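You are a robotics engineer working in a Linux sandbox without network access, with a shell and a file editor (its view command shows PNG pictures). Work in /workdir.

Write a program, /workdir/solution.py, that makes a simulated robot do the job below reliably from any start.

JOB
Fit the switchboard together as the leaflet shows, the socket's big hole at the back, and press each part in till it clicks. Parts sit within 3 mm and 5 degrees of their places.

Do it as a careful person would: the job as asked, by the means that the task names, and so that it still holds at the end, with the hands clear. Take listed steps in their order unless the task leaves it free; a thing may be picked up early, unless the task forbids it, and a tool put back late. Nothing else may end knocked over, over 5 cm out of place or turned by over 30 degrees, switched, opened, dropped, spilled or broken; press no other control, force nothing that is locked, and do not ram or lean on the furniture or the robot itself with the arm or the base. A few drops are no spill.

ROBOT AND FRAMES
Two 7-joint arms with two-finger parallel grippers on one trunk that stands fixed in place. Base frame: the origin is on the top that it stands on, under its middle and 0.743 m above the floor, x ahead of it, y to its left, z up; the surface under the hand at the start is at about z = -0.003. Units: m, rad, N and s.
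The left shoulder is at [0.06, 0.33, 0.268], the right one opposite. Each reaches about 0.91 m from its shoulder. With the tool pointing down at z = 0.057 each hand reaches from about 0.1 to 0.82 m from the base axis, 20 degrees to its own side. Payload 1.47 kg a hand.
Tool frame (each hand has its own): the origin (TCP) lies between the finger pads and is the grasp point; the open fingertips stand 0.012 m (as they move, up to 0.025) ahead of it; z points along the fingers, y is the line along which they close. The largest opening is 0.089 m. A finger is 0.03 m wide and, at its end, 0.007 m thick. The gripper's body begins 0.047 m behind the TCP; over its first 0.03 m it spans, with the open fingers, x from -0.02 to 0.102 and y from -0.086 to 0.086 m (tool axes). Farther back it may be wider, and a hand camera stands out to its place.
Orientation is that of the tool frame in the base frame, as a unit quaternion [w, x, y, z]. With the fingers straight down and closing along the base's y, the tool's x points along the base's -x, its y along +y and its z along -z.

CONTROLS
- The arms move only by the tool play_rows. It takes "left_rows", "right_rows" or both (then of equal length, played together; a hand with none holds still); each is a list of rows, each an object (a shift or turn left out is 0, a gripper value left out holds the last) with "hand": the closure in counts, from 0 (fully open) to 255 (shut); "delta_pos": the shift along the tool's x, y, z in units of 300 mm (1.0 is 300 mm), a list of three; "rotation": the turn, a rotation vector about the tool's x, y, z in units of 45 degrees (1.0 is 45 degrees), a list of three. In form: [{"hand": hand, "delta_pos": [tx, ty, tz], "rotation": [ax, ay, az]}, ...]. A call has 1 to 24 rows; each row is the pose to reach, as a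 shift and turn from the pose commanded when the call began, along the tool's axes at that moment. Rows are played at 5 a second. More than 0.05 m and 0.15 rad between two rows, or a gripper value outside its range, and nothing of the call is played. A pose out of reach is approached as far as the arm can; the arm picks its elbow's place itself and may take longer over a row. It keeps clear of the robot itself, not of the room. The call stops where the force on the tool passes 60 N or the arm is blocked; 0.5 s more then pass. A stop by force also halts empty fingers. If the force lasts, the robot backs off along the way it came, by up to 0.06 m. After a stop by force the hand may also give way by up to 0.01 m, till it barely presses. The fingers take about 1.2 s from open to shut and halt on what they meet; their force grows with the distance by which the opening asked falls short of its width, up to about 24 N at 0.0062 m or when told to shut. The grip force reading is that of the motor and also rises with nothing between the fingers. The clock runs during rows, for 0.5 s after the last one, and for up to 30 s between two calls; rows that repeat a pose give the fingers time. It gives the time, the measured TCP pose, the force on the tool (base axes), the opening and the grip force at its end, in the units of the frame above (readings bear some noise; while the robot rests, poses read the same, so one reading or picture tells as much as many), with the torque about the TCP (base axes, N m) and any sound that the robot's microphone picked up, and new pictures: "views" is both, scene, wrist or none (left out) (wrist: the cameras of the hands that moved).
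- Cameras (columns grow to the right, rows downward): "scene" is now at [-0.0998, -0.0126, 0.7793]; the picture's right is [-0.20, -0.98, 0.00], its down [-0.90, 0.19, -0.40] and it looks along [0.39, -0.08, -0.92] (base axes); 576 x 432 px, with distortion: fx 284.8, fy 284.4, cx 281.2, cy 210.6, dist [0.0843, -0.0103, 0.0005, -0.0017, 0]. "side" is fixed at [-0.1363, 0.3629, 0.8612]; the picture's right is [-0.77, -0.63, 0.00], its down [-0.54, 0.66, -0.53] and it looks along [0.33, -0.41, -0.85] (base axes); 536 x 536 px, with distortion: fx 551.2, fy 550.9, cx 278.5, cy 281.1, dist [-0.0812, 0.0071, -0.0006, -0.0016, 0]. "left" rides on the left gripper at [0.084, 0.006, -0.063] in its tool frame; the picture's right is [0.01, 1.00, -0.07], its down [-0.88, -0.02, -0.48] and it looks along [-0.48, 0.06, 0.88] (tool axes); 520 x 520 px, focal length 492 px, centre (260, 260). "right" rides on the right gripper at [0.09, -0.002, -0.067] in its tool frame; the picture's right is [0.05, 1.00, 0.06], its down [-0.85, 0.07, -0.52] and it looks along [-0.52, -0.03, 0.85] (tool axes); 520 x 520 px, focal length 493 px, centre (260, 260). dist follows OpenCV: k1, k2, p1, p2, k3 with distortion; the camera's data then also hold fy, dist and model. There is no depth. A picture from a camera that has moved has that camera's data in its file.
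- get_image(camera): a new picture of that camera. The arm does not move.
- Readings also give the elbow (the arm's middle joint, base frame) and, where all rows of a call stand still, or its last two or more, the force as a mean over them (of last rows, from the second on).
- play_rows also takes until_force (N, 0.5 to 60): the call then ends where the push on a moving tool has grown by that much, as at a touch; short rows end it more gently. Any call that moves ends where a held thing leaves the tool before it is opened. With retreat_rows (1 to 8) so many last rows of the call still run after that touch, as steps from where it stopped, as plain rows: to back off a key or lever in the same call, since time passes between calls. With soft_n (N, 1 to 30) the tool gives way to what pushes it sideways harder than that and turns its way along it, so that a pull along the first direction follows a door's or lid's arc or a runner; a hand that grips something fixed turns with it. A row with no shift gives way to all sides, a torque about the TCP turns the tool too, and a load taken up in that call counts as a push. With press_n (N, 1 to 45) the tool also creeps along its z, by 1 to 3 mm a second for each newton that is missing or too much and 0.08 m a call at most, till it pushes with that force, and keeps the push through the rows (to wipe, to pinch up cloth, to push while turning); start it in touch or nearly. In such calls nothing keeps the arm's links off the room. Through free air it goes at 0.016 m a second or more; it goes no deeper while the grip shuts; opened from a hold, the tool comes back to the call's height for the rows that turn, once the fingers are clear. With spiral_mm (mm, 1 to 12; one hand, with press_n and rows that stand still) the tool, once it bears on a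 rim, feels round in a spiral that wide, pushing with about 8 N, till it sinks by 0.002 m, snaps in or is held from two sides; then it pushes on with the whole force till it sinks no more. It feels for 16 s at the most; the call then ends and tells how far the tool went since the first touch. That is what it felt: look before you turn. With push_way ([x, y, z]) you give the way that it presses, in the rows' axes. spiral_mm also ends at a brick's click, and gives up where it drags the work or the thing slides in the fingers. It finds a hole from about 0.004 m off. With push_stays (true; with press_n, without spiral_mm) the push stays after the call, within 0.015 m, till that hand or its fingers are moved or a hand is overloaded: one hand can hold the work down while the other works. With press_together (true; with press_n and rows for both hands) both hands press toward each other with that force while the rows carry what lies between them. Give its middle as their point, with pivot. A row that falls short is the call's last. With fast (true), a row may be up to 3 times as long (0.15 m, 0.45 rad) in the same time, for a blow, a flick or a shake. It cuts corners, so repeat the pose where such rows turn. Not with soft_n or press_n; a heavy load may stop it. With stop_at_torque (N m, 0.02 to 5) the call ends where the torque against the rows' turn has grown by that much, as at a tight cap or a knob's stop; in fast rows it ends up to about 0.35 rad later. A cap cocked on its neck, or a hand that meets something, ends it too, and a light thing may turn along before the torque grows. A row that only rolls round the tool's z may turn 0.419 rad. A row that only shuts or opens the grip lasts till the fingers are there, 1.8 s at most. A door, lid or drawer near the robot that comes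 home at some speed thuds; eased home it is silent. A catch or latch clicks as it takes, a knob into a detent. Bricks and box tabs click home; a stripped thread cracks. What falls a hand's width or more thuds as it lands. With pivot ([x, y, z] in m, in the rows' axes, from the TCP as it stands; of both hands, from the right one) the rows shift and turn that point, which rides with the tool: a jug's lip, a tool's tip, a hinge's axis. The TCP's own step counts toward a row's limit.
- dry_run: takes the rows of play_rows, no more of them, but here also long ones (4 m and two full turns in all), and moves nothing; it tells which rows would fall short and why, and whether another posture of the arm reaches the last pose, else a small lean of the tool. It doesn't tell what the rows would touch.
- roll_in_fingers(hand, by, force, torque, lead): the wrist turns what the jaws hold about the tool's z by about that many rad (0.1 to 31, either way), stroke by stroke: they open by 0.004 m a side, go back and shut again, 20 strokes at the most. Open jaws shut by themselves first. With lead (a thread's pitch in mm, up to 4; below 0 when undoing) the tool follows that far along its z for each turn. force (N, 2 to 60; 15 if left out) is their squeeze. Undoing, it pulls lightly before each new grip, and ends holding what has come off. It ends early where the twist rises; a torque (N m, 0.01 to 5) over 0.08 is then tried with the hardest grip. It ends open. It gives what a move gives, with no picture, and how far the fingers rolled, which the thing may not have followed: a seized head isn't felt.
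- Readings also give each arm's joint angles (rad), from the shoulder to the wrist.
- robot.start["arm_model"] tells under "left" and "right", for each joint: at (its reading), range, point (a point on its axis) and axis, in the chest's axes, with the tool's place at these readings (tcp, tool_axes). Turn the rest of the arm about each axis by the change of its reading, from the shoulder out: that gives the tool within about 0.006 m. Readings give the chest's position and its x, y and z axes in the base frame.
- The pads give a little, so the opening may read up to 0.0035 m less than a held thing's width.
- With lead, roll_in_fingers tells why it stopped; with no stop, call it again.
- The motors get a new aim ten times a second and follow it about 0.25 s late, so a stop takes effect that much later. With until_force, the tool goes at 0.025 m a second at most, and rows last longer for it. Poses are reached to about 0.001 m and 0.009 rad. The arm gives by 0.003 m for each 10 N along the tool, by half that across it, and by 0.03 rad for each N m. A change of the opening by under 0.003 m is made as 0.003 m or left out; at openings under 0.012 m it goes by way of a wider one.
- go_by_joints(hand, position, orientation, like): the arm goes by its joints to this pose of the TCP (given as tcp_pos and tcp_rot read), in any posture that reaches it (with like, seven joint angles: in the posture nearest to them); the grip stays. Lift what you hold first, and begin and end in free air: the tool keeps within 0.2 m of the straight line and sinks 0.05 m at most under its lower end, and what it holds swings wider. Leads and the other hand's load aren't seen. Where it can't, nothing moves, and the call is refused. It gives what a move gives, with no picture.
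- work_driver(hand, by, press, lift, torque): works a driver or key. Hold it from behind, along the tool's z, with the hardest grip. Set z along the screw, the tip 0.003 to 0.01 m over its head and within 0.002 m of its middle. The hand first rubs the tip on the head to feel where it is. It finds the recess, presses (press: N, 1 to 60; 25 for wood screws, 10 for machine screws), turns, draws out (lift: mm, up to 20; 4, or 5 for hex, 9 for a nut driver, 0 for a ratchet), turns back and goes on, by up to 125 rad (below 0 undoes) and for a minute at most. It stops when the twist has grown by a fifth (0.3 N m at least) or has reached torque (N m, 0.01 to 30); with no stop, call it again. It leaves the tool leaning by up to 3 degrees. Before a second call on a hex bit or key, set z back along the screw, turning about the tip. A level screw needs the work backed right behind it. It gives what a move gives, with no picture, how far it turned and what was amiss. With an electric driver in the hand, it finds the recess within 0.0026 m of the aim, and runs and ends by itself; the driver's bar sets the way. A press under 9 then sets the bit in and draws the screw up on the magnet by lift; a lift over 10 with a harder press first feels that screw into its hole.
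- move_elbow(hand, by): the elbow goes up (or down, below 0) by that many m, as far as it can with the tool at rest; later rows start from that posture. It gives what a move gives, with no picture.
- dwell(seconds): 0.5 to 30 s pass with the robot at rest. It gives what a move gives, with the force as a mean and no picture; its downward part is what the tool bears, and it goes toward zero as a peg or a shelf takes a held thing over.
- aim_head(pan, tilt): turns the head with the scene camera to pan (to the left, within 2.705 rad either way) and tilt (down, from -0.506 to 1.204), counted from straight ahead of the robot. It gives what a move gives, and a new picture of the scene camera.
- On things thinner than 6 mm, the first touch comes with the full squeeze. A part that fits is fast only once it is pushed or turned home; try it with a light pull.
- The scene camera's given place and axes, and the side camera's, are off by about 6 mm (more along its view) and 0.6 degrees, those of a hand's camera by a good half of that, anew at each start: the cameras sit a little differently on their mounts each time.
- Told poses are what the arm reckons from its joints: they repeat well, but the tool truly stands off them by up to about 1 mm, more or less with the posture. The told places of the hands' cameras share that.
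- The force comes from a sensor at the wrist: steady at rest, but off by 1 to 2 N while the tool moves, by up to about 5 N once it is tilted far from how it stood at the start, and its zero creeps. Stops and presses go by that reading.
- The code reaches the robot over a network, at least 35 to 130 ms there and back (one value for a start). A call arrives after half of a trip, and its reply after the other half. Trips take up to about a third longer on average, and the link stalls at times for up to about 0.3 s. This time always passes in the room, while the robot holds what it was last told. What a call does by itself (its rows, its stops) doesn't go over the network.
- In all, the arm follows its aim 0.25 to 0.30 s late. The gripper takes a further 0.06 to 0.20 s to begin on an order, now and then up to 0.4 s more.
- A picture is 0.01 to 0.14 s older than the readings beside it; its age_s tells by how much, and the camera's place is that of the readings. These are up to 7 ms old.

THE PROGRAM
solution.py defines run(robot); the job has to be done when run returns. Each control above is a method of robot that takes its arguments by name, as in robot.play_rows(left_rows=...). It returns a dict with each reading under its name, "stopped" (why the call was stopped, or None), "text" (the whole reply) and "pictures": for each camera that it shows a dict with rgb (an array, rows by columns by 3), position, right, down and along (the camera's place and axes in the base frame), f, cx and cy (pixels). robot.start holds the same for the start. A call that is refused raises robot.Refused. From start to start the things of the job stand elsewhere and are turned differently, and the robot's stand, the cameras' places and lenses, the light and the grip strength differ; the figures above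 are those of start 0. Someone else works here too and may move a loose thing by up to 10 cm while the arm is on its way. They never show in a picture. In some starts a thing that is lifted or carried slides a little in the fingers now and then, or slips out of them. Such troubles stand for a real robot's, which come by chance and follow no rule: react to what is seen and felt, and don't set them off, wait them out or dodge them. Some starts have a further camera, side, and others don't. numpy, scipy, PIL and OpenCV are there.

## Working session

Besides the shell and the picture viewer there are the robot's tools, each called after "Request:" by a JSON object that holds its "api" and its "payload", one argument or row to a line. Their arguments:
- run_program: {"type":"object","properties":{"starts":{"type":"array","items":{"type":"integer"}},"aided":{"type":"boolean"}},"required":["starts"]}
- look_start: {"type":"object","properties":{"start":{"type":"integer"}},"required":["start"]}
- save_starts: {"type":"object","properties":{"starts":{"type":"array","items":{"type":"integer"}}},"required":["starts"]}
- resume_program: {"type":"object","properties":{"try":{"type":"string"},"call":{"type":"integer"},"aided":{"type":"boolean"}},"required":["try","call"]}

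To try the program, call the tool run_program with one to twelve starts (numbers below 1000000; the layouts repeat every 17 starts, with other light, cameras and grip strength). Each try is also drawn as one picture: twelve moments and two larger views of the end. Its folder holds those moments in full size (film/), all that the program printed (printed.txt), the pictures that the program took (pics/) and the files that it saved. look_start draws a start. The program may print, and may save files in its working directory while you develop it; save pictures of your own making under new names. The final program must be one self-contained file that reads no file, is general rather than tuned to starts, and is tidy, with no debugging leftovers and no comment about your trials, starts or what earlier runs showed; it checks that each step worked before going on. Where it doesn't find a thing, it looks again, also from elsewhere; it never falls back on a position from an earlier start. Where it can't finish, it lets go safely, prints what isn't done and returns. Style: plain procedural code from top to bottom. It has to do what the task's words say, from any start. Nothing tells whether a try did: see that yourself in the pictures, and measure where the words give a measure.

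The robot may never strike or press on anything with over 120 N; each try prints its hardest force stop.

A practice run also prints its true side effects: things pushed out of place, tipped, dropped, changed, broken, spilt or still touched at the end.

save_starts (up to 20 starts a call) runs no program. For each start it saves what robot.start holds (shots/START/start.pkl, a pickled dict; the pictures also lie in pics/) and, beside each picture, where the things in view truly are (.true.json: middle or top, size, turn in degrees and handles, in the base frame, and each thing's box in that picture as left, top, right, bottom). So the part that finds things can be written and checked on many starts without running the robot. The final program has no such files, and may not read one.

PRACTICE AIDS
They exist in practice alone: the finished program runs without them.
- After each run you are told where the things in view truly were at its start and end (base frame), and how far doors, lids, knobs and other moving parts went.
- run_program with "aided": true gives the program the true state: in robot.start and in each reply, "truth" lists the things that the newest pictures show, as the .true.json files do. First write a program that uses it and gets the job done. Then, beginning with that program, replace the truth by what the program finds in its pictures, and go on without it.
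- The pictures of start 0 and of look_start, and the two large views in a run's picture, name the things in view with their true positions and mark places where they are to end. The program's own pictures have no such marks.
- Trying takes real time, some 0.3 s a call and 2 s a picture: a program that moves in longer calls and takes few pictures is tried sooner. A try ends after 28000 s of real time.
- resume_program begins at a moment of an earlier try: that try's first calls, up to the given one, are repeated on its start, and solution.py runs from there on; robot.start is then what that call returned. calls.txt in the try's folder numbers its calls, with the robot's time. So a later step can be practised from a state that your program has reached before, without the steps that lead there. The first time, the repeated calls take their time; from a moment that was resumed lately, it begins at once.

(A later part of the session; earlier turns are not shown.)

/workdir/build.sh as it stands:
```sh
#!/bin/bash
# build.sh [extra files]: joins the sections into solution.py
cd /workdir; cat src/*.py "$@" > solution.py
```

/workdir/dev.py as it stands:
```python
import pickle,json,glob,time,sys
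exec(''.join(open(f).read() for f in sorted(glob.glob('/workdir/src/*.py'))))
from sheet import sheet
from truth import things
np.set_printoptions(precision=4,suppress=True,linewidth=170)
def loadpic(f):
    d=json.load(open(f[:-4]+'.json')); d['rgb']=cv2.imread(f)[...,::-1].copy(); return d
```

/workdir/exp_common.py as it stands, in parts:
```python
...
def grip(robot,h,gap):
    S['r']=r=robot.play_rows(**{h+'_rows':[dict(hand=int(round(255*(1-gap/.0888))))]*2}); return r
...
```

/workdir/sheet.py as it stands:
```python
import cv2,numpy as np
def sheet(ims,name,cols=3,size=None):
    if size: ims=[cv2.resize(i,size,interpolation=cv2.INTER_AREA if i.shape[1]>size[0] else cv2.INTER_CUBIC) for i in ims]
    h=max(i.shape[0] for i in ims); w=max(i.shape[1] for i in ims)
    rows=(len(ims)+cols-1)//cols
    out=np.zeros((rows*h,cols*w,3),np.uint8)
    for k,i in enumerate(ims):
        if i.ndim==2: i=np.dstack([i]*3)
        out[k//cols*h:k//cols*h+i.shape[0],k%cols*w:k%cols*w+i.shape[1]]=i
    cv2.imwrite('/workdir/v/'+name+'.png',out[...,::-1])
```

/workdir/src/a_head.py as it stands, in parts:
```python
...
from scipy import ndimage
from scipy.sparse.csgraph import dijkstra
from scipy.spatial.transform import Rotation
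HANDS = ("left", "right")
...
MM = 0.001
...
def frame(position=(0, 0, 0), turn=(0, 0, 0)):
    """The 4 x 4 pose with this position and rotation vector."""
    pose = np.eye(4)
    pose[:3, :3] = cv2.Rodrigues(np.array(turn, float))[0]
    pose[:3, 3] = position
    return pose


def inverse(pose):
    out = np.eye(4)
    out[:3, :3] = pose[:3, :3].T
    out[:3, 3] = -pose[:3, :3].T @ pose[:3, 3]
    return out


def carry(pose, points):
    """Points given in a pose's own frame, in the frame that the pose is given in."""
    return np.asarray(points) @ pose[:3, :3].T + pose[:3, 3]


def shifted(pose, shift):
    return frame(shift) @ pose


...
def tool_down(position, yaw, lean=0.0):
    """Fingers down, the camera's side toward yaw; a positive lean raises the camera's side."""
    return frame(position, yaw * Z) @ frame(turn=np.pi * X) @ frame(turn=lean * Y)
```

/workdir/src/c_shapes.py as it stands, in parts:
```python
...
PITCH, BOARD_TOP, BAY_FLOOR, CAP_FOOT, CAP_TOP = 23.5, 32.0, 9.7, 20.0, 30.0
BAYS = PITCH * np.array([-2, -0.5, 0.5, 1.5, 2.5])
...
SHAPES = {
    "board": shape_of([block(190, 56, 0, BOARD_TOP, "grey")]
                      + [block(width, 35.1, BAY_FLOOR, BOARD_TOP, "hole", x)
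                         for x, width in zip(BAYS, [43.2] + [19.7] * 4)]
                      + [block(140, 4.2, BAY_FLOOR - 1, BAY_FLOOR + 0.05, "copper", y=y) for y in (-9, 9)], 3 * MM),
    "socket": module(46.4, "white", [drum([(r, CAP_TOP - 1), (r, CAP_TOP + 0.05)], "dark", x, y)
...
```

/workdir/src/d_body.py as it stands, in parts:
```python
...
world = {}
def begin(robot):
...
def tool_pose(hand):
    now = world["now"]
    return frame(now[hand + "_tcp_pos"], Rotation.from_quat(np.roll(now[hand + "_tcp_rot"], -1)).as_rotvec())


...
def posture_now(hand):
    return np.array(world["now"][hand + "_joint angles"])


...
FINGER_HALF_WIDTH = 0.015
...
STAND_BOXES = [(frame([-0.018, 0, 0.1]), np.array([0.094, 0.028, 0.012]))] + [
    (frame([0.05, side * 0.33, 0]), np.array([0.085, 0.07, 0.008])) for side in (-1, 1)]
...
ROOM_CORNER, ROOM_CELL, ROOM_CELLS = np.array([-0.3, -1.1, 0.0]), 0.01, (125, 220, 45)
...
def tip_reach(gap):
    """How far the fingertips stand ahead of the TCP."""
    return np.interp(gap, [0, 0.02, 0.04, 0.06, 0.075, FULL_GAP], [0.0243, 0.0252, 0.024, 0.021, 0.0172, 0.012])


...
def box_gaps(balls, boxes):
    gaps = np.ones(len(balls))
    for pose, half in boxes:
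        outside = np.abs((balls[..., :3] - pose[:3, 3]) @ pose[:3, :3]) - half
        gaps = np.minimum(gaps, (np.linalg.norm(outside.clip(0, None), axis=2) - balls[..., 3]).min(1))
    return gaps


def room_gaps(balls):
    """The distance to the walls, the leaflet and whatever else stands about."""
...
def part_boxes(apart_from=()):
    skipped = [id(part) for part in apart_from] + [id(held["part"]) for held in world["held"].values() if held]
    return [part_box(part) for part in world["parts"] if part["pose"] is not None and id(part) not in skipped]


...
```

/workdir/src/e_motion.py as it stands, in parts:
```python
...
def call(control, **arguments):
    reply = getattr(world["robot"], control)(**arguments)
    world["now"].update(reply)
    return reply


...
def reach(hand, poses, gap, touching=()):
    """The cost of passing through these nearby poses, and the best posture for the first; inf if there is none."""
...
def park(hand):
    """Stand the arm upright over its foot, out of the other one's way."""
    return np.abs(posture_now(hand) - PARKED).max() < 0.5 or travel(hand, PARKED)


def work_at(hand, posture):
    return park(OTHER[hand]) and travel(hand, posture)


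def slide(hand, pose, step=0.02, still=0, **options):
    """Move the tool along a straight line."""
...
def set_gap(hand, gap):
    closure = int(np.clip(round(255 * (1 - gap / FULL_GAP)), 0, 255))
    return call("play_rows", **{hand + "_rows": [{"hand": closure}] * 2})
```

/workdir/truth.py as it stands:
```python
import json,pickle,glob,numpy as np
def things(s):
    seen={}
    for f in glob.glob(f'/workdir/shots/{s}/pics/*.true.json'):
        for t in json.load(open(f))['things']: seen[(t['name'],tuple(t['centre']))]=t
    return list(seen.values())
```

View /workdir/v/a.png

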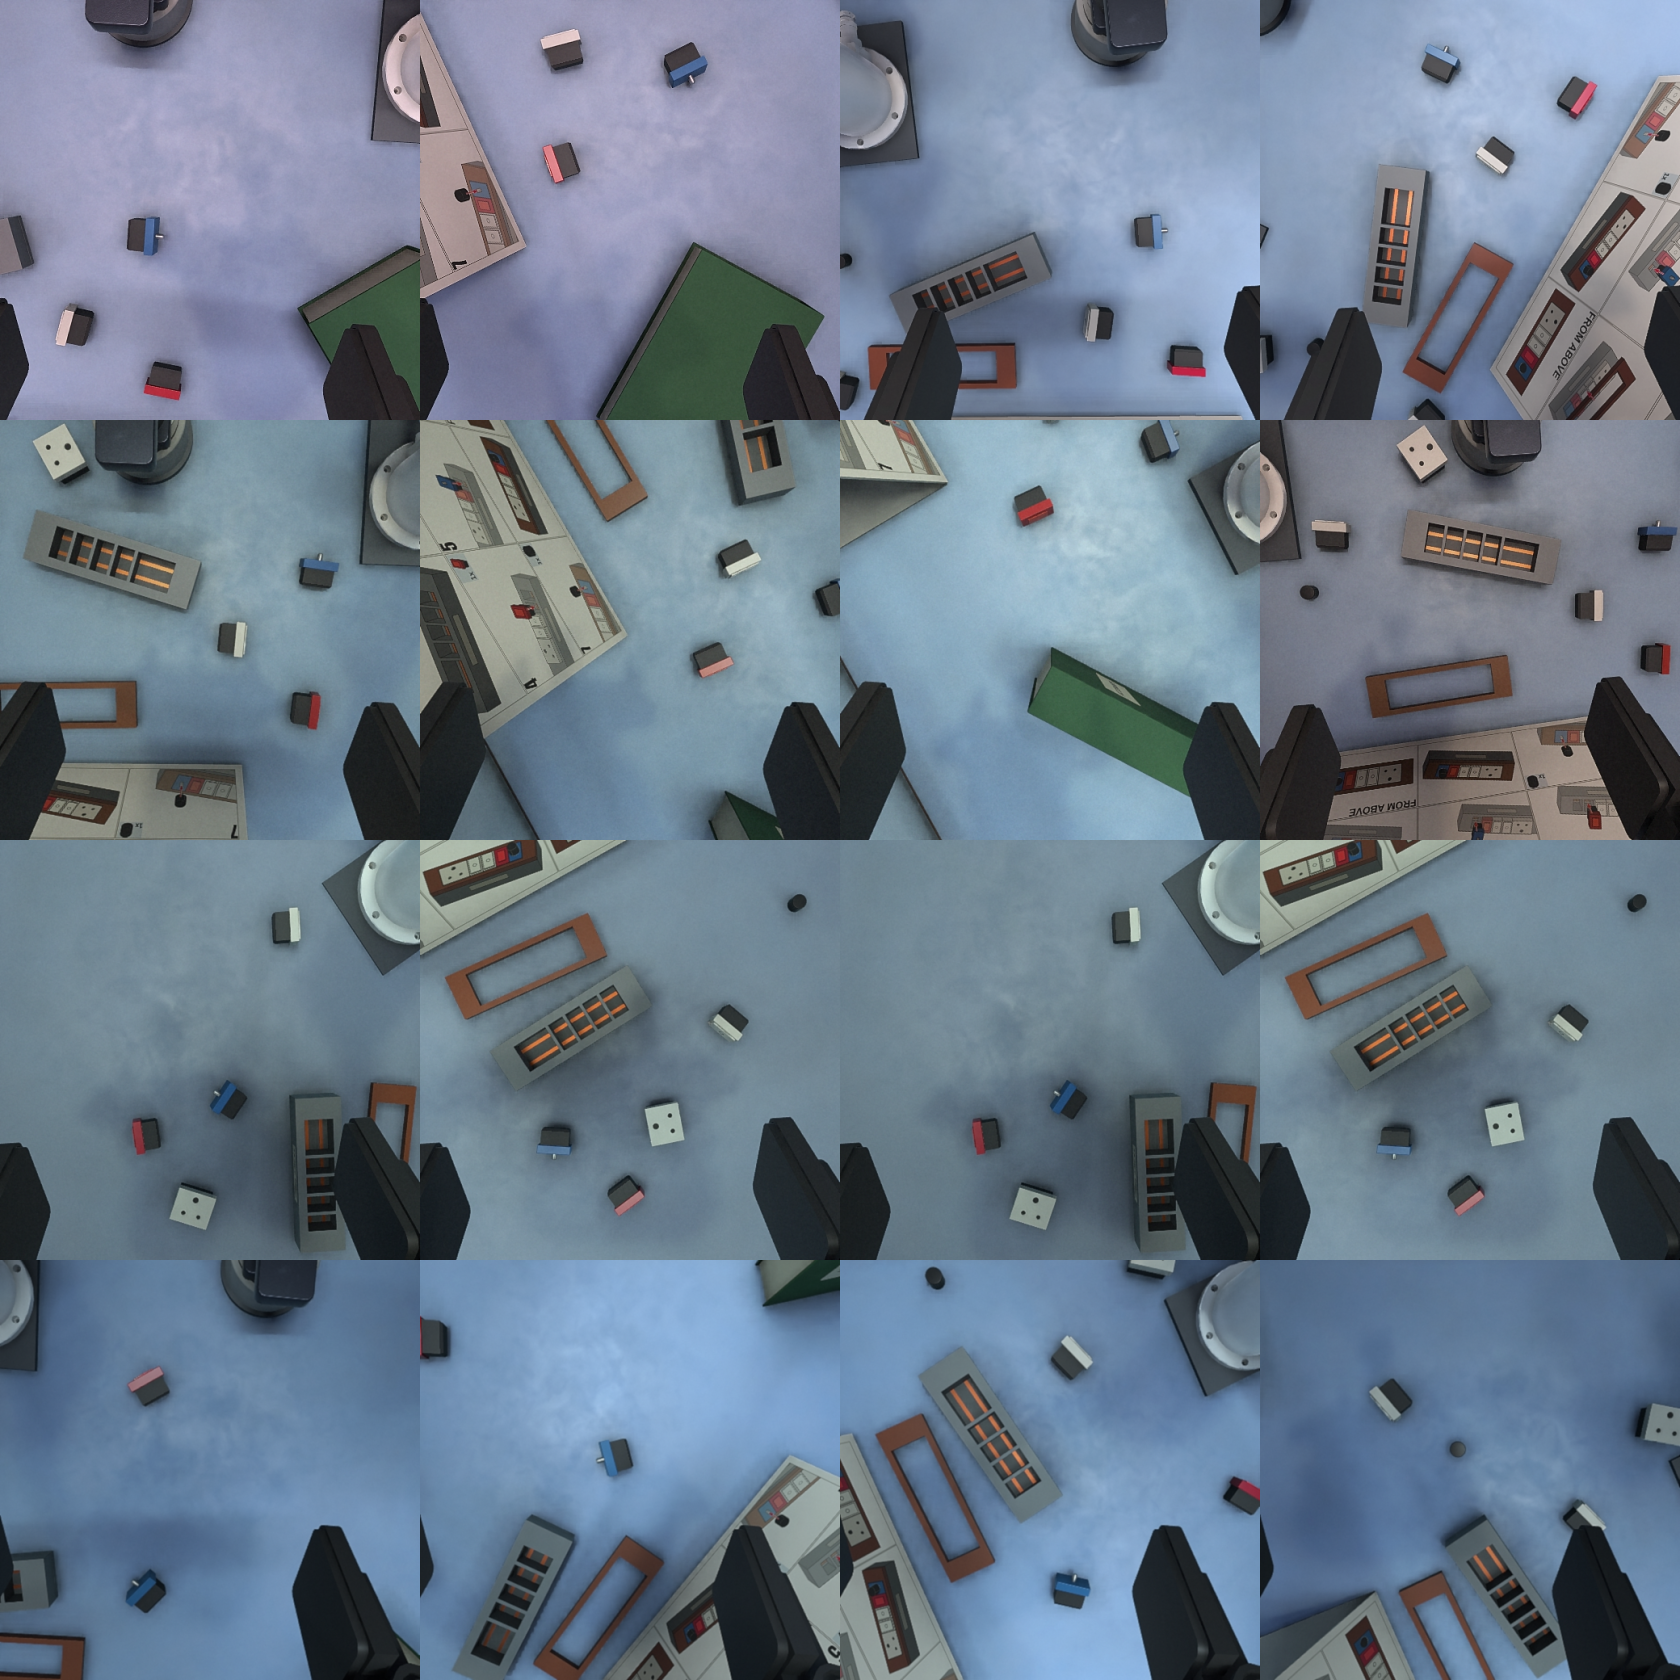

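```bash
cd /workdir && cat > src/k_plan.py <<'E'
# ---------------------------------------------------------------- choosing grips

LEAN_STEP = np.radians(82.75 / 6)
LEAN_LIMITS = (-0.52, 1.0)
HOVER = 0.05

# The ways to pinch a part: the turn of the closing line from its y, then in mm its width there and
# the bounds for the fingertips' corners: across, lowest and highest.
NARROW_PINCHES = [(0, 40, 9, 12, 30), (np.pi / 2, 22.7, 17.5, 12, 30)]
PINCHES = {"socket": [(0, 40, 20.5, 14, 28), (np.pi / 2, 46.4, 17.5, 14, 28)],
           "switch": NARROW_PINCHES, "pilot light": NARROW_PINCHES, "dimmer": NARROW_PINCHES,
           "cover": [(0, 56, 90, 1.8, 7.2)], "knob": [(0, 18, 30, 2, 13)]}


def grips_for(kind):
    """Tool poses in the part's frame, from all round each closing line."""
    grips, scale = [], world["scale"]
    angles = [0] if kind == "cover" else np.arange(14) * LEAN_STEP
    shifts = [0, 0.035] if kind == "cover" else [0]
    for (turn, *sizes), side, angle, shift in itertools.product(PINCHES[kind], (0, np.pi), angles, shifts):
        width, across, lowest, highest = np.array(sizes) * MM * scale
        sine, cosine = abs(np.sin(angle)), np.cos(angle)
        tip = [shift + max(FINGER_HALF_WIDTH * abs(cosine) - across, -0.02 * sine), 0,
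               lowest + FINGER_HALF_WIDTH * sine if cosine > -0.4 else highest - FINGER_HALF_WIDTH * sine]
        plane = frame(turn=(turn + side) * Z)
        for hand, yaw in itertools.product(HANDS, (0, np.pi)):
            tips = plane @ frame(tip, angle * Y) @ tool_down((0, 0, 0), yaw)
            grips.append({"hand": hand, "tool": tips @ frame(-tip_reach(width) * Z), "width": width,
                          "opening": width + 0.02, "toward": plane[:3, 0], "crosswise": turn > 0,
                          "corners": carry(tips, [FINGER_HALF_WIDTH * X, -FINGER_HALF_WIDTH * X]),
                          "cost": 10 * shift + 0.5 * (cosine < -0.4)})
    return grips


def alike(kind, pose):
    """The poses in which a part looks and fits the same."""
    count = {"socket": 1, "board": 1, "knob": 12}.get(kind, 2)
    return [pose @ frame(turn=2 * np.pi * k / count * Z) for k in range(count)]


def resting(kind, spot, yaw, tilt):
    pose = frame([spot[0], spot[1], world["table"]], yaw * Z) @ frame(turn=tilt)
    return shifted(pose, -(SHAPES[kind]["corners"] @ pose[2, :3]).min() * world["scale"] * Z)


def lean_cost(part, pose, grip, seated):
    """How awkward a grip is on the part in this pose, obstacles aside."""
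    tool = pose @ grip["tool"]
    lean = np.arctan2(tool[2, 0], -tool[2, 2])
    if abs(tool[2, 1]) > 0.1 or not LEAN_LIMITS[0] < lean < LEAN_LIMITS[1]:
        return np.inf
    if carry(pose, grip["corners"])[:, 2].min() < world["table"] + MM:
        return np.inf
    if seated and PINCHES[part["kind"]] is NARROW_PINCHES:
        if pose[:3, :3] @ grip["toward"] @ world["board"]["pose"][:3, 0] < 0.5:
            return np.inf
    return 1 + grip["cost"] + (1.5 if seated else 0.4) * lean ** 2


def working_poses(tool):
    return [shifted(tool, HOVER * Z), tool]


def free_spots(part, seat):
    """Roomy places on the table for setting a part down, each with its cost."""
    grid = np.array(list(itertools.product(np.arange(0.05, 0.6, 0.02), np.arange(-0.8, 0.8, 0.02), [0.02], [0])))
    grid[:, 2] += world["table"]
    from_parts = box_gaps(grid[:, None], part_boxes([part]))
    from_rest = np.minimum(room_gaps(grid[:, None]), box_gaps(grid[:, None], STAND_BOXES) - 0.04)
    detour = sum(np.linalg.norm(grid[:, :2] - pose[:2, 3], axis=1) for pose in (part["pose"], seat))
    costs = np.where((from_parts > 0.05) & (from_rest > 0.06),
                     detour + 8 * (0.14 - from_rest).clip(0, None) + 10 * (0.08 - from_parts).clip(0, None), np.inf)
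    spots = []
    while len(spots) < 7 and costs.min() < np.inf:
        spots.append((grid[costs.argmin(), :2], costs.min()))
        costs[np.linalg.norm(grid[:, :2] - spots[-1][0], axis=1) < 0.09] = np.inf
    return spots


def next_move(part, seat):
    """The first move of the best chain of pick-ups and set-downs that ends at the seat, or None.

    Places and grips are the nodes of a graph; an edge is weighed exactly once a best chain uses it."""
    kind, grips = part["kind"], grips_for(part["kind"])
    starts, seats = alike(kind, part["pose"]), alike(kind, seat)
    places = [(pose, 0) for pose in starts + seats]
    ends = range(len(starts), len(places))
    places += [(resting(kind, spot, yaw, tilt), cost / 2) for spot, cost in free_spots(part, seat)
               for yaw in np.arange(12) * np.pi / 6 for tilt in RESTS[kind][:2]]
    known = np.array([[cost + lean_cost(part, pose, grip, p in ends) for grip in grips]
                      for p, (pose, cost) in enumerate(places)])
    costs, postures = known + 0.6, {}
    while True:
        rows, columns = np.nonzero(costs < np.inf)
        graph = csr_matrix((costs[rows, columns], (rows, columns + len(places))), (sum(costs.shape),) * 2)
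        lengths, before, _ = dijkstra(graph, False, ends, True, min_only=True)
        chain = [lengths[:len(starts)].argmin()]
        if lengths[chain[0]] == np.inf:
            return None
        while chain[-1] not in ends:
            chain.append(before[chain[-1]])
        edges = [(min(pair), max(pair) - len(places)) for pair in zip(chain, chain[1:])]
        fresh = [edge for edge in edges if edge not in postures]
        if not fresh:
            return {"grip": grips[edges[0][1]], "from": places[chain[0]][0], "to": places[chain[2]][0],
                    "seats": len(chain) == 3, "posture": postures[edges[0]], "moves": len(chain) // 2,
                    "cost": lengths[chain[0]], "tried": len(postures)}
        p, g = min(fresh)
        touching = [part] + (assembly() if p in ends else [])
        cost, postures[p, g] = reach(grips[g]["hand"], working_poses(places[p][0] @ grips[g]["tool"]),
                                     grips[g]["opening"], touching)
        costs[p, g] = known[p, g] + cost


def assembly():
    return [world["board"]] + [part for part in world["parts"] if part.get("fitted")]


def seat_of(part):
    return world["board"]["pose"] @ frame(part["seat"] * MM * world["scale"])


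E
sed -i 's/^from scipy.sparse.csgraph import dijkstra/from scipy.sparse import csr_matrix\nfrom scipy.sparse.csgraph import dijkstra/' src/a_head.py
python - <<'E'
s=open('/workdir/src/c_shapes.py').read()
s=s.rstrip('\n')+'''

# The tilts at which each part can rest on the table, the commonest first.
NARROW_RESTS = [0 * Z, -1.444 * Y, 1.398 * X, np.pi * X]
RESTS = {"board": [0 * Z], "cover": [0 * Z], "knob": [0 * Z, -np.pi / 2 * Y],
         "socket": NARROW_RESTS + [1.444 * Y, -1.398 * X],
         "switch": NARROW_RESTS, "pilot light": NARROW_RESTS, "dimmer": NARROW_RESTS[:3]}

# The leaflet's steps: each part with its seat in the board's frame.
STEPS = [(kind, np.array([x, 0, BOARD_TOP - CAP_FOOT]))
         for kind, x in zip(("socket", "switch", "switch", "pilot light", "dimmer"), BAYS)]
STEPS += [("cover", BOARD_TOP * Z), ("knob", np.array([BAYS[-1], 0, 42.5]))]


'''
open('/workdir/src/c_shapes.py','w').write(s)
E
cat > exp_truth.py <<'E'
KIND={'switchboard back':'board','socket module':'socket','switch module':'switch','pilot light module':'pilot light','dimmer module':'dimmer','cover plate':'cover','dimmer knob':'knob'}
def true_pose(t):
    k=KIND[t['name']]; c=SHAPES[k]['corners']*world['scale']
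    return frame(t['centre'],np.radians(t['yaw'])*Z)@frame(turn=-np.radians(82.75 if t['tilt']==83 else t['tilt'])*Y)@frame(-(c.min(0)+c.max(0))/2)
def from_truth(T,tall=False):
    b=[t for t in T if t['name']=='switchboard back'][0]
    world['scale']=b['size'][0]/.19; world['table']=b['foot_top_z'][0]
    P=[dict(kind=KIND[t['name']],pose=true_pose(t)) for t in T if t['name'] in KIND]
    for p in P: p['pose']=shifted(p['pose'],(world['table']-carry(p['pose'],SHAPES[p['kind']]['corners']*world['scale'])[:,2].min())*Z)
    world['board']=[p for p in P if p['kind']=='board'][0]; world['parts']=[world['board']]
    for k,s in STEPS:
        c=[p for p in P if p['kind']==k and 'seat' not in p]
        if c: c[0]['seat']=s; world['parts'].append(c[0])
    G=np.stack(np.meshgrid(*[np.arange(n) for n in ROOM_CELLS],indexing='ij'),-1)*ROOM_CELL+ROOM_CORNER
    occ=np.zeros(ROOM_CELLS,bool); occ[0,0,0]=True; world['walls']=[]
    for t in T:
        if t['name'] in KIND: continue
        F=frame(t['centre'],np.radians(t['yaw'])*Z); s=np.array(t['size']); L=carry(inverse(F),G)
        if 'leaflet' in t['name']:
            sg=np.sign(carry(inverse(F),world['board']['pose'][:3,3])[1])
            occ|=(abs(L)<s/2).all(-1)&(L[...,2]+s[2]/2<(s[1]/2-sg*L[...,1])*2.05)
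            n=-sg*F[:2,1]
            if 'switch' in t['name']: world['walls'].append((n,n@F[:2,3]+s[1]/2))
        else:
            h=t['foot_top_z'][1]
            if 45<t['tilt']<135: s=np.array(sorted(s,key=lambda a:-abs(a-(h-t['foot_top_z'][0])))); s=np.array([.1,.1,0])
            occ|=(abs(L[...,:2])<s[:2]/2).all(-1)&(G[...,2]<(.22 if tall else h))
    world['room']=ndimage.distance_transform_edt(~occ)*ROOM_CELL-ROOM_CELL/2
E
cat > t8.py <<'E'
from dev import *
exec(open('exp_truth.py').read())
class R: pass
for s in range(17):
    r=R(); r.start=pickle.load(open(f'shots/{s}/start.pkl','rb')); begin(r)
    try: from_truth(things(s),True)
    except IndexError: print(s,'no board'); continue
    out=[]
    for p in world['parts'][1:]:
        t=time.time(); m=next_move(p,seat_of(p)); dt=time.time()-t
        ln=lambda T:round(np.degrees(np.arctan2((T@m['grip']['tool'])[2,0],-(T@m['grip']['tool'])[2,2])))
        out.append(p['kind'][:3]+(f" {m['grip']['hand'][0]}{m['moves']} {ln(m['from'])}/{ln(m['to'])} c{m['cost']:.1f} {dt:.1f}s" if m else f' NONE {dt:.1f}'))
        p['pose']=seat_of(p); p['fitted']=True
    print(s,' | '.join(out))
E
python t8.py
```

```text
0 soc l1 0/0 c2.6 0.2s | swi r1 -28/55 c4.2 0.2s | swi r2 -14/-14 c6.1 0.3s | pil r1 -28/55 c4.1 0.2s | dim r1 -28/55 c4.5 0.2s | cov r1 0/0 c2.5 0.0s | kno r1 0/0 c2.1 0.1s
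1 soc r1 -28/-28 c3.0 0.3s | swi r2 0/0 c5.6 0.2s | swi r1 -28/55 c4.3 0.2s | pil r2 0/0 c5.7 0.2s | dim r1 -28/55 c3.7 0.2s | cov r1 0/0 c3.0 0.1s | kno l1 14/14 c2.4 0.5s
2 soc l1 0/0 c2.2 0.2s | swi l1 -28/55 c3.7 0.2s | swi r1 55/-28 c4.2 0.2s | pil l1 55/-28 c3.1 0.2s | dim r1 55/-28 c3.2 0.2s | cov l1 0/0 c2.2 0.1s | kno l1 0/0 c2.7 0.3s
3 soc r1 0/0 c2.3 0.2s | swi r2 0/0 c5.9 0.2s | swi r1 55/-28 c3.3 0.2s | pil r1 55/-28 c4.3 0.2s | dim l1 55/-28 c4.0 0.2s | cov r1 0/0 c3.2 0.1s | kno l1 -28/-28 c3.5 1.0s
4 soc r1 14/14 c2.5 0.2s | swi r1 55/-28 c4.1 0.2s | swi l2 0/0 c5.7 0.2s | pil r2 0/0 c5.7 0.2s | dim r2 0/0 c5.5 0.2s | cov r1 0/0 c2.1 0.0s | kno l1 0/0 c2.3 0.1s
5 soc r1 0/0 c2.2 0.2s | swi r2 0/0 c6.2 0.2s | swi l1 -28/55 c4.3 0.2s | pil r2 0/0 c6.7 0.3s | dim l1 55/-28 c3.4 0.2s | cov r1 0/0 c2.4 0.0s | kno l1 -14/-14 c2.9 0.4s
6 soc l1 -14/-14 c2.5 0.3s | swi l1 55/-28 c3.7 0.2s | swi r1 55/-28 c3.6 0.2s | pil r1 -28/55 c5.5 0.2s | dim r1 -28/55 c4.7 0.2s | cov r1 0/0 c2.6 0.0s | kno l1 0/0 c2.3 0.2s
7 soc r1 0/0 c2.2 0.2s | swi NONE 0.2 | swi r1 55/-28 c3.9 0.2s | pil l1 -28/55 c5.2 0.2s | dim r2 0/0 c6.3 0.2s | cov r1 0/0 c2.6 0.0s | kno r1 0/0 c2.3 0.1s
8 soc l2 -14/-14 c4.8 0.3s | swi r2 -28/55 c7.6 0.3s | swi NONE 0.2 | pil l2 -28/55 c6.1 0.2s | dim r2 28/28 c6.9 0.3s | cov l1 0/0 c3.9 0.1s | kno l1 0/0 c2.8 0.1s
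9 soc r1 -28/-28 c3.0 0.3s | swi r2 14/14 c5.9 0.3s | swi r1 55/-28 c3.1 0.2s | pil l1 -28/55 c3.9 0.2s | dim r1 55/-28 c3.3 0.2s | cov r1 0/0 c2.6 0.0s | kno r1 0/0 c2.1 0.1s
10 soc l1 -14/-14 c2.3 0.3s | swi r2 -14/-14 c6.2 0.2s | swi l1 55/-28 c3.5 0.2s | pil r2 28/28 c6.9 0.2s | dim r1 55/-28 c4.2 0.2s | cov r1 0/0 c2.1 0.0s | kno r1 0/0 c2.3 0.1s
11 soc l1 0/0 c2.4 0.2s | swi r2 14/14 c6.2 0.3s | swi r2 0/0 c6.2 0.2s | pil r1 55/-28 c3.9 0.2s | dim r1 55/-28 c3.6 0.2s | cov r1 0/0 c2.8 0.0s | kno l1 0/0 c2.6 0.1s
12 soc r1 0/0 c2.1 0.2s | swi l1 -28/55 c4.1 0.2s | swi l1 -28/55 c4.2 0.2s | pil l1 55/-28 c3.3 0.2s | dim l2 -28/55 c6.4 0.2s | cov r1 0/0 c2.1 0.0s | kno r1 0/0 c2.8 0.1s
13 soc l1 0/0 c2.2 0.2s | swi r2 0/0 c6.0 0.3s | swi l1 55/-28 c3.2 0.2s | pil l1 55/-28 c3.0 0.2s | dim l1 55/-28 c2.9 0.2s | cov l1 0/0 c2.6 0.0s | kno l1 0/0 c2.1 0.1s
14 soc l1 0/0 c2.2 0.2s | swi r2 0/0 c6.3 0.2s | swi l1 55/-28 c3.3 0.2s | pil l1 55/-28 c3.7 0.2s | dim l1 55/-28 c3.3 0.2s | cov r1 0/0 c2.2 0.0s | kno l1 0/0 c2.1 0.1s
15 soc r1 0/0 c2.6 0.2s | swi r1 55/-28 c3.2 0.2s | swi r2 0/0 c5.6 0.2s | pil r1 -28/55 c3.7 0.2s | dim r1 55/-28 c3.0 0.2s | cov r1 0/0 c2.1 0.0s | kno r1 0/0 c2.1 0.1s
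16 soc r1 -14/-14 c3.1 0.3s | swi NONE 0.2 | swi r1 55/-28 c4.1 0.2s | pil l1 55/-28 c3.7 0.2s | dim l1 55/-28 c3.9 0.2s | cov r1 0/0 c2.8 0.0s | kno r1 0/0 c2.9 0.1s
```

```bash
cd /workdir && cat > exp2.py <<'E'
import pickle,time
LOG=[]
def shot(c,tag):
    call('dwell',seconds=0.5)
    r=call('get_image',camera=c)
    LOG.append((c,r['pictures'][c],{k:v for k,v in world['now'].items() if k!='pictures'},tag))
    return r
def say(tag,h,r):
    print(tag,'t%.0f'%r['time'],'z%.4f'%r[h+'_tcp_pos'][2],r[h+'_ft_force'],r[h+'_finger_gap'],(r['stopped'] or '')[:40],{k:v for k,v in r.items() if not k.startswith(('left','right','chest','head')) and k not in('time','text','pictures','stopped','truth')})
def run(robot):
    begin(robot); from_truth(robot.start['truth'])
    for h in HANDS:
        T=tool_pose(h); slide(h,shifted(T,(0.38-T[2,3])*Z),0.04); park(h)
    for part in world['parts'][1:]:
        for n in range(3):
            m=next_move(part,seat_of(part))
            if not m: print('none'); break
            g=m['grip']; h=g['hand']; A=m['from']@g['tool']; B=m['to']@g['tool']
            print('==',part['kind'],h,m['moves'],work_at(h,m['posture']))
            shot(h,('hover',part['kind'],m['from']))
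            set_gap(h,g['opening'])
            say('down',h,slide(h,A,0.01,until_force=6)); say('grip',h,set_gap(h,g['width']-0.012))
            world['held'][h]=dict(part=part,in_hand=inverse(g['tool']))
            slide(h,shifted(A,HOVER*Z),0.01)
            c,q=reach(h,working_poses(B),g['opening'],[part]+assembly()); print(c,work_at(h,q))
            shot(h,('carry',part['kind'],m['to'],g['tool']))
            say('set',h,slide(h,shifted(B,(0.002 if m['seats'] else -0.001)*Z),0.005,until_force=5)); print('   over seat',tool_pose(h)[2,3]-B[2,3])
            set_gap(h,g['opening']); world['held'][h]=None; part['pose']=m['to']
            slide(h,shifted(B,HOVER*Z),0.01)
            r=shot(h,('released',part['kind'],m['to'])); print([(t['centre'],t['tilt'],t['foot_top_z']) for t in r.get('truth',[]) if KIND.get(t['name'])==part['kind']],m['to'][:3,3].round(4))
            if m['seats']:
                part['fitted']=True
                top=SHAPES[part['kind']]['corners'][:,2].max() if part['kind']!='dimmer' else 0.03
                gap={'knob':0,'cover':0.046*world['scale']}.get(part['kind'],0.016)
                S=seat_of(part); opts=[]
                for hh,yaw in itertools.product(HANDS,(0,np.pi)):
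                    P=S@tool_down([0.006*(PINCHES[part['kind']] is NARROW_PINCHES),0,top*world['scale']+tip_reach(gap)],yaw)
                    c,q=reach(hh,working_poses(P),gap,assembly())
                    if q is not None: opts.append((c+(hh!=h)+.1*abs(q-posture_now(hh)).max(),hh,q,P))
                c,h,q,P=min(opts,key=lambda o:o[0]); work_at(h,q); set_gap(h,gap)
                say('touch',h,slide(h,P,0.005,until_force=4)); print('   over seat',tool_pose(h)[2,3]-P[2,3])
                r=slide(h,tool_pose(h),still=12,press_n=45); say('press',h,r); print('   over seat',tool_pose(h)[2,3]-P[2,3])
                if part['kind']=='socket': print(r['text'][:1200])
                say('up',h,slide(h,shifted(P,HOVER*Z),0.01))
                r=shot(h,('pressed',part['kind'],m['to'])); print([(t['centre'],t['tilt'],t['foot_top_z']) for t in r.get('truth',[]) if KIND.get(t['name'])==part['kind']],m['to'][:3,3].round(4))
                set_gap(h,0.07)
                break
    pickle.dump(LOG,open('log.pkl','wb'))
E
./build.sh exp_truth.py exp2.py
```

```text
(no output)
```

Request:
{"api": "run_program", "payload": {
  "starts": [15],
  "aided": true
}}

```text
start 15: the program ran to its end; ended at 332 s after 209 calls; force stops 1, the hardest at 71 N; side effects: none; picture: runs/008_start15/film.png
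truly, at the start (base frame, m): switchboard back middle [0.294, -0.071, 0.011], turned -24.0 degrees; socket module middle [0.276, -0.216, 0.01], turned 111.0 degrees; switch module middle [0.253, 0.112, 0.006], turned 5.0 degrees; switch module middle [0.459, -0.276, 0.006], turned -174.0 degrees; pilot light module middle [0.344, 0.062, 0.006], turned -102.0 degrees; dimmer module middle [0.468, 0.103, 0.006], turned 38.0 degrees; cover plate middle [0.468, -0.089, 0.0], turned -113.0 degrees; dimmer knob middle [0.364, -0.321, 0.002], turned 19.0 degrees; green ledger middle [0.432, 0.409, 0.02], turned -79.0 degrees; switchboard leaflet middle [0.65, -0.084, 0.127], turned -84.0 degrees; black ledger middle [0.467, -0.596, 0.102], turned -32.0 degrees
truly, at the end (base frame, m): switchboard back middle [0.294, -0.071, 0.011], turned -24.0 degrees; socket module middle [0.253, -0.052, 0.021], turned -24.0 degrees; switch module middle [0.284, -0.066, 0.022], turned -24.0 degrees; switch module middle [0.318, -0.155, 0.006], turned -114.0 degrees; pilot light module middle [0.326, -0.084, 0.022], turned -24.0 degrees; dimmer module middle [0.348, -0.027, 0.006], turned -70.0 degrees; cover plate middle [0.439, -0.142, 0.0], turned -113.0 degrees; dimmer knob middle [0.345, -0.095, 0.011], turned -53.0 degrees; switchboard leaflet middle [0.65, -0.084, 0.127], turned -84.0 degrees
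ded pose is now the measured one'}
[([0.348, -0.027, 0.006], 83, [-0.007, 0.019])] [ 0.3457 -0.094   0.0066]
== cover right 1 True
down t264 z0.0215 [-0.1, -0.4, 1.2] 0.0738 stopped in row 5 (right hand): the force {'stops so far': '1, the hardest at 71 N', 'stopped in row 5 (right hand)': "the force on the tool changed by as much as was asked; the commanded pose now lies on the row's line, as far along as the tool got"}
grip t266 z0.0278 [-0.5, -0.8, 11.6] 0.0399  {'stops so far': '1, the hardest at 71 N'}
0.05127862810202085 True
set t278 z0.0597 [0.1, -0.6, 0.7] 0.042 stopped in row 10 (right hand): the forc {'stops so far': '1, the hardest at 71 N', 'stopped in row 10 (right hand)': "the force on the tool changed by as much as was asked; the commanded pose now lies on the row's line, as far along as the tool got"}
   over seat 0.010235789473684212
[([0.439, -0.142, 0.0], 0, [-0.005, 0.004])] [ 0.294  -0.071   0.0258]
touch t288 z0.0591 [-0.1, -0.4, 0.5] 0.0437 stopped in row 11 (right hand): the forc {'stops so far': '1, the hardest at 71 N', 'stopped in row 11 (right hand)': "the force on the tool changed by as much as was asked; the commanded pose now lies on the row's line, as far along as the tool got"}
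   over seat 0.0012563157894736818
press t291 z0.0494 [-6.6, -0.6, 45.4] 0.0532  {'stops so far': '1, the hardest at 71 N'}
   over seat -0.008443684210526319
up t292 z0.0623 [0.0, -0.4, 0.0] 0.0427 stopped in row 4 (right hand): the held  {'stops so far': '1, the hardest at 71 N', 'stopped in row 4 (right hand)': 'the held thing left the tool; the commanded pose is now the measured one'}
[([0.439, -0.142, 0.0], 0, [-0.005, 0.004])] [ 0.294  -0.071   0.0258]
== knob right 1 True
down t304 z0.0220 [0.0, -0.3, -0.2] 0.0367  {'stops so far': '1, the hardest at 71 N'}
grip t306 z0.0219 [-0.1, -0.2, -0.2] 0.0171  {'stops so far': '1, the hardest at 71 N'}
0.07756987440509626 True
set t314 z0.0652 [0.0, -0.4, 0.0] 0.0171  {'stops so far': '1, the hardest at 71 N'}
   over seat 0.002259315789473665
[([0.345, -0.095, 0.011], 0, [0.004, 0.018])] [ 0.3457 -0.094   0.0359]
touch t324 z0.0741 [0.2, 0.0, 0.2] 0.0  {'stops so far': '1, the hardest at 71 N'}
   over seat -0.000581578947368433
press t327 z0.0595 [-12.5, -13.5, 44.7] 0.0  {'stops so far': '1, the hardest at 71 N'}
   over seat -0.015181578947368435
up t329 z0.1073 [0.1, -0.2, 0.0] 0.0  {'stops so far': '1, the hardest at 71 N'}
[([0.345, -0.095, 0.011], 0, [0.004, 0.018])] [ 0.3457 -0.094   0.0359]
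```

```bash
cd /workdir && sed -e "s/'stopped in row[^:]*: \"the force on the tool changed[^\"]*\"//; s/'stops so far': '[^']*'//" runs/008_start15/printed.txt | cut -c1-220 | head -120
```

```text
== socket right 1 True
down t22 z0.0317 [-0.1, -0.1, 0.3] 0.0648  {}
grip t23 z0.0320 [-0.1, -0.1, 0.3] 0.0444  {}
0.025277629259321952 True
set t32 z0.0625 [0.0, 0.5, -0.3] 0.0444 stopped in row 8 (right hand): the force {}
   over seat 0.019161473684210527
[([0.252, -0.053, 0.023], 0, [0.008, 0.037])] [ 0.2526 -0.0526  0.0066]
touch t43 z0.0626 [-0.1, 0.3, 0.7] 0.0161 stopped in row 11 (right hand): the forc {}
   over seat 0.0020792105263157945
press t46 z0.0610 [-8.9, -12.1, 44.4] 0.015  {'heard': 'snap'}
   over seat 0.0004792105263157903
time: 46.5
left_tcp_pos: [0.0558, 0.3136, 1.1362]
left_tcp_rot: [0.784, 0.0, 0.001, 0.621]
left_ft_force: [0.2, -0.1, -0.1]
left_mean force: [0.23, -0.21, 0.01]
left_torque: [-0.03, -0.02, -0.01]
left_finger_gap: 0.0889
left_finger_force: 0.1
left_joint angles: [1.773, -0.302, 0.009, 0.906, 0.01, -0.604, 0.01]
left_elbow: [0.067, 0.3661, 0.5631]
right_tcp_pos: [0.2538, -0.05, 0.061]
right_tcp_rot: [0.003, 0.978, -0.21, 0.0]
right_ft_force: [-8.9, -12.1, 44.4]
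right_mean force: [-8.38, -11.27, 39.82]
right_torque: [-0.43, 0.37, 0.0]
right_finger_gap: 0.015
right_finger_force: 8.4
right_joint angles: [0.881, -0.091, 0.087, 2.702, 0.012, 0.534, 1.381]
right_elbow: [0.0731, -0.3071, 0.565]
right joints allow a turn about the tool's z of: [1.571, -4.363]
chest position: [-0.0002, -0.0001, 0.2679]
chest axes: [[1.0, 0.0, 0.0004], [0.0, 1.0, -0.0001], [-0.0004, 0.0001, 1.0]]
head pan, tilt: [-0.176, 1.141]
heard: snap
up t48 z0.0924 [0.0, -0.2, -0.1] 0.0161  {}
[([0.252, -0.052, 0.021], 0, [0.007, 0.036])] [ 0.2526 -0.0526  0.0066]
== switch right 1 True
down t58 z0.0240 [-1.0, -0.6, 0.0] 0.0588  {}
grip t60 z0.0242 [-1.0, -0.6, 0.1] 0.0385  {}
0.04660844753571932 True
set t69 z0.0596 [0.1, 0.5, 0.8] 0.0385 stopped in row 10 (right hand): the forc {}
   over seat 0.013188146701628066
[([0.283, -0.067, 0.036], 1, [0.02, 0.052]), ([0.459, -0.276, 0.006], 83, [-0.007, 0.019])] [ 0.2837 -0.0664  0.0066]
touch t79 z0.0760 [0.0, 0.1, 0.1] 0.0161 stopped in row 9 (right hand): the force {}
   over seat 0.013601052631578951
press t82 z0.0625 [-10.3, -9.5, 42.7] 0.0168  {'heard': 'snap'}
   over seat 0.00010105263157895311
up t83 z0.0671 [0.0, -0.1, 0.1] 0.0164 stopped in row 3 (right hand): the held  {'stopped in row 3 (right hand)': 'the held thing left the tool; the commanded pose is now the measured one'}
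[([0.283, -0.066, 0.022], 0, [0.007, 0.038]), ([0.459, -0.276, 0.006], 83, [-0.007, 0.019])] [ 0.2837 -0.0664  0.0066]
== switch right 2 True
down t93 z0.0238 [-0.1, -0.1, 0.3] 0.0588  {}
grip t95 z0.0240 [0.0, -0.1, 0.5] 0.0385  {}
0.06262650511586217 True
set t104 z0.0276 [0.0, -0.1, 0.6] 0.0385 stopped in row 11 (right hand): the forc {}
   over seat 0.003477018170966236
[([0.283, -0.066, 0.022], 0, [0.007, 0.038]), ([0.414, -0.253, 0.006], 83, [-0.007, 0.019])] [ 0.43   -0.26    0.0034]
== switch right 1 True
down t118 z0.0271 [0.0, -0.2, 1.8] 0.0584 stopped in row 5 (right hand): the force {}
grip t119 z0.0286 [0.1, -0.6, 4.5] 0.0388  {}
0.04508125689023716 False
set t130 z0.0742 [0.1, -0.2, 0.0] 0.0388 stopped in row 18 (right hand): the forc {}
   over seat 0.027788146701628068
[([0.283, -0.066, 0.022], 0, [0.007, 0.038]), ([0.318, -0.155, 0.006], 83, [-0.007, 0.019])] [ 0.3043 -0.0756  0.0066]
touch t145 z0.0628 [0.0, -0.2, 0.3] 0.0157  {}
   over seat 0.0004010526315789478
press t147 z0.0515 [-0.6, -1.1, 3.0] 0.0241 stopped in row 9 (right hand): the force {, 'stopped in row 9 (right hand)': 'the force on the tool passed its limit at 71 N (the readings are from after the stop); the command
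   over seat -0.01089894736842105
up t149 z0.1122 [0.1, -0.1, 0.1] 0.0157  {}
[([0.284, -0.066, 0.022], 0, [0.007, 0.038]), ([0.318, -0.155, 0.006], 83, [-0.007, 0.019])] [ 0.3043 -0.0756  0.0066]
== pilot light left 1 True
down t168 z0.0239 [0.2, -0.3, 0.1] 0.0588  {}
grip t169 z0.0239 [0.2, -0.3, 0.2] 0.0385  {}
0.086181559343787 True
set t179 z0.0564 [0.8, -0.5, -4.9] 0.0385 stopped in row 10 (left hand): the force {, }
   over seat 0.009988146701628065
[([0.325, -0.083, 0.032], 5, [0.015, 0.049])] [ 0.325  -0.0848  0.0066]
touch t189 z0.0714 [0.4, -0.6, -0.2] 0.0157 stopped in row 10 (left hand): the force {, }
   over seat 0.009482631578947374
press t193 z0.0610 [-13.5, 17.1, 49.7] 0.015  {'heard': 'snap', }
   over seat -0.000917368421052632
up t195 z0.0744 [0.3, -0.3, -0.2] 0.0157 stopped in row 5 (left hand): the held t {, 'stopped in row 5 (left hand)': 'the held thing left the tool; the commanded pose is now the measured one'}
[([0.325, -0.085, 0.022], 0, [0.007, 0.037])] [ 0.325  -0.0848  0.0066]
== dimmer right 1 True
down t213 z0.0242 [-1.0, -0.7, -0.2] 0.0584  {}
grip t215 z0.0243 [-1.1, -0.7, 0.0] 0.0385  {}
0.03696558155160764 False
set t229 z0.0724 [0.0, 0.1, 0.6] 0.0385 stopped in row 22 (right hand): the forc {, }
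   over seat 0.025988146701628072
[([0.348, -0.027, 0.006], 83, [-0.007, 0.019])] [ 0.3457 -0.094   0.0066]
touch t244 z0.0607 [0.1, -0.4, -0.1] 0.0157  {}
   over seat 0.0002273684210526289
press t247 z0.0510 [-6.3, -4.8, 48.4] 0.014  {}
   over seat -0.009472631578947371
up t248 z0.0579 [0.2, -0.4, -0.2] 0.0161 stopped in row 4 (right hand): the held  {, 'stopped in row 4 (right hand)': 'the held thing left the tool; the commanded pose is now the measured one'}
[([0.348, -0.027, 0.006], 83, [-0.007, 0.019])] [ 0.3457 -0.094   0.0066]
== cover right 1 True
down t264 z0.0215 [-0.1, -0.4, 1.2] 0.0738 stopped in row 5 (right hand): the force {, }
grip t266 z0.0278 [-0.5, -0.8, 11.6] 0.0399  {}
0.05127862810202085 True
set t278 z0.0597 [0.1, -0.6, 0.7] 0.042 stopped in row 10 (right hand): the forc {, }
   over seat 0.010235789473684212
[([0.439, -0.142, 0.0], 0, [-0.005, 0.004])] [ 0.294  -0.071   0.0258]
touch t288 z0.0591 [-0.1, -0.4, 0.5] 0.0437 stopped in row 11 (right hand): the forc {, }
   over seat 0.0012563157894736818
press t291 z0.0494 [-6.6, -0.6, 45.4] 0.0532  {}
   over seat -0.008443684210526319
up t292 z0.0623 [0.0, -0.4, 0.0] 0.0427 stopped in row 4 (right hand): the held  {, 'stopped in row 4 (right hand)': 'the held thing left the tool; the commanded pose is now the measured one'}
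[([0.439, -0.142, 0.0], 0, [-0.005, 0.004])] [ 0.294  -0.071   0.0258]
== knob right 1 True
down t304 z0.0220 [0.0, -0.3, -0.2] 0.0367  {}
grip t306 z0.0219 [-0.1, -0.2, -0.2] 0.0171  {}
0.07756987440509626 True
set t314 z0.0652 [0.0, -0.4, 0.0] 0.0171  {}
   over seat 0.002259315789473665
[([0.345, -0.095, 0.011], 0, [0.004, 0.018])] [ 0.3457 -0.094   0.0359]
touch t324 z0.0741 [0.2, 0.0, 0.2] 0.0  {}
   over seat -0.000581578947368433
press t327 z0.0595 [-12.5, -13.5, 44.7] 0.0  {}
   over seat -0.015181578947368435
```

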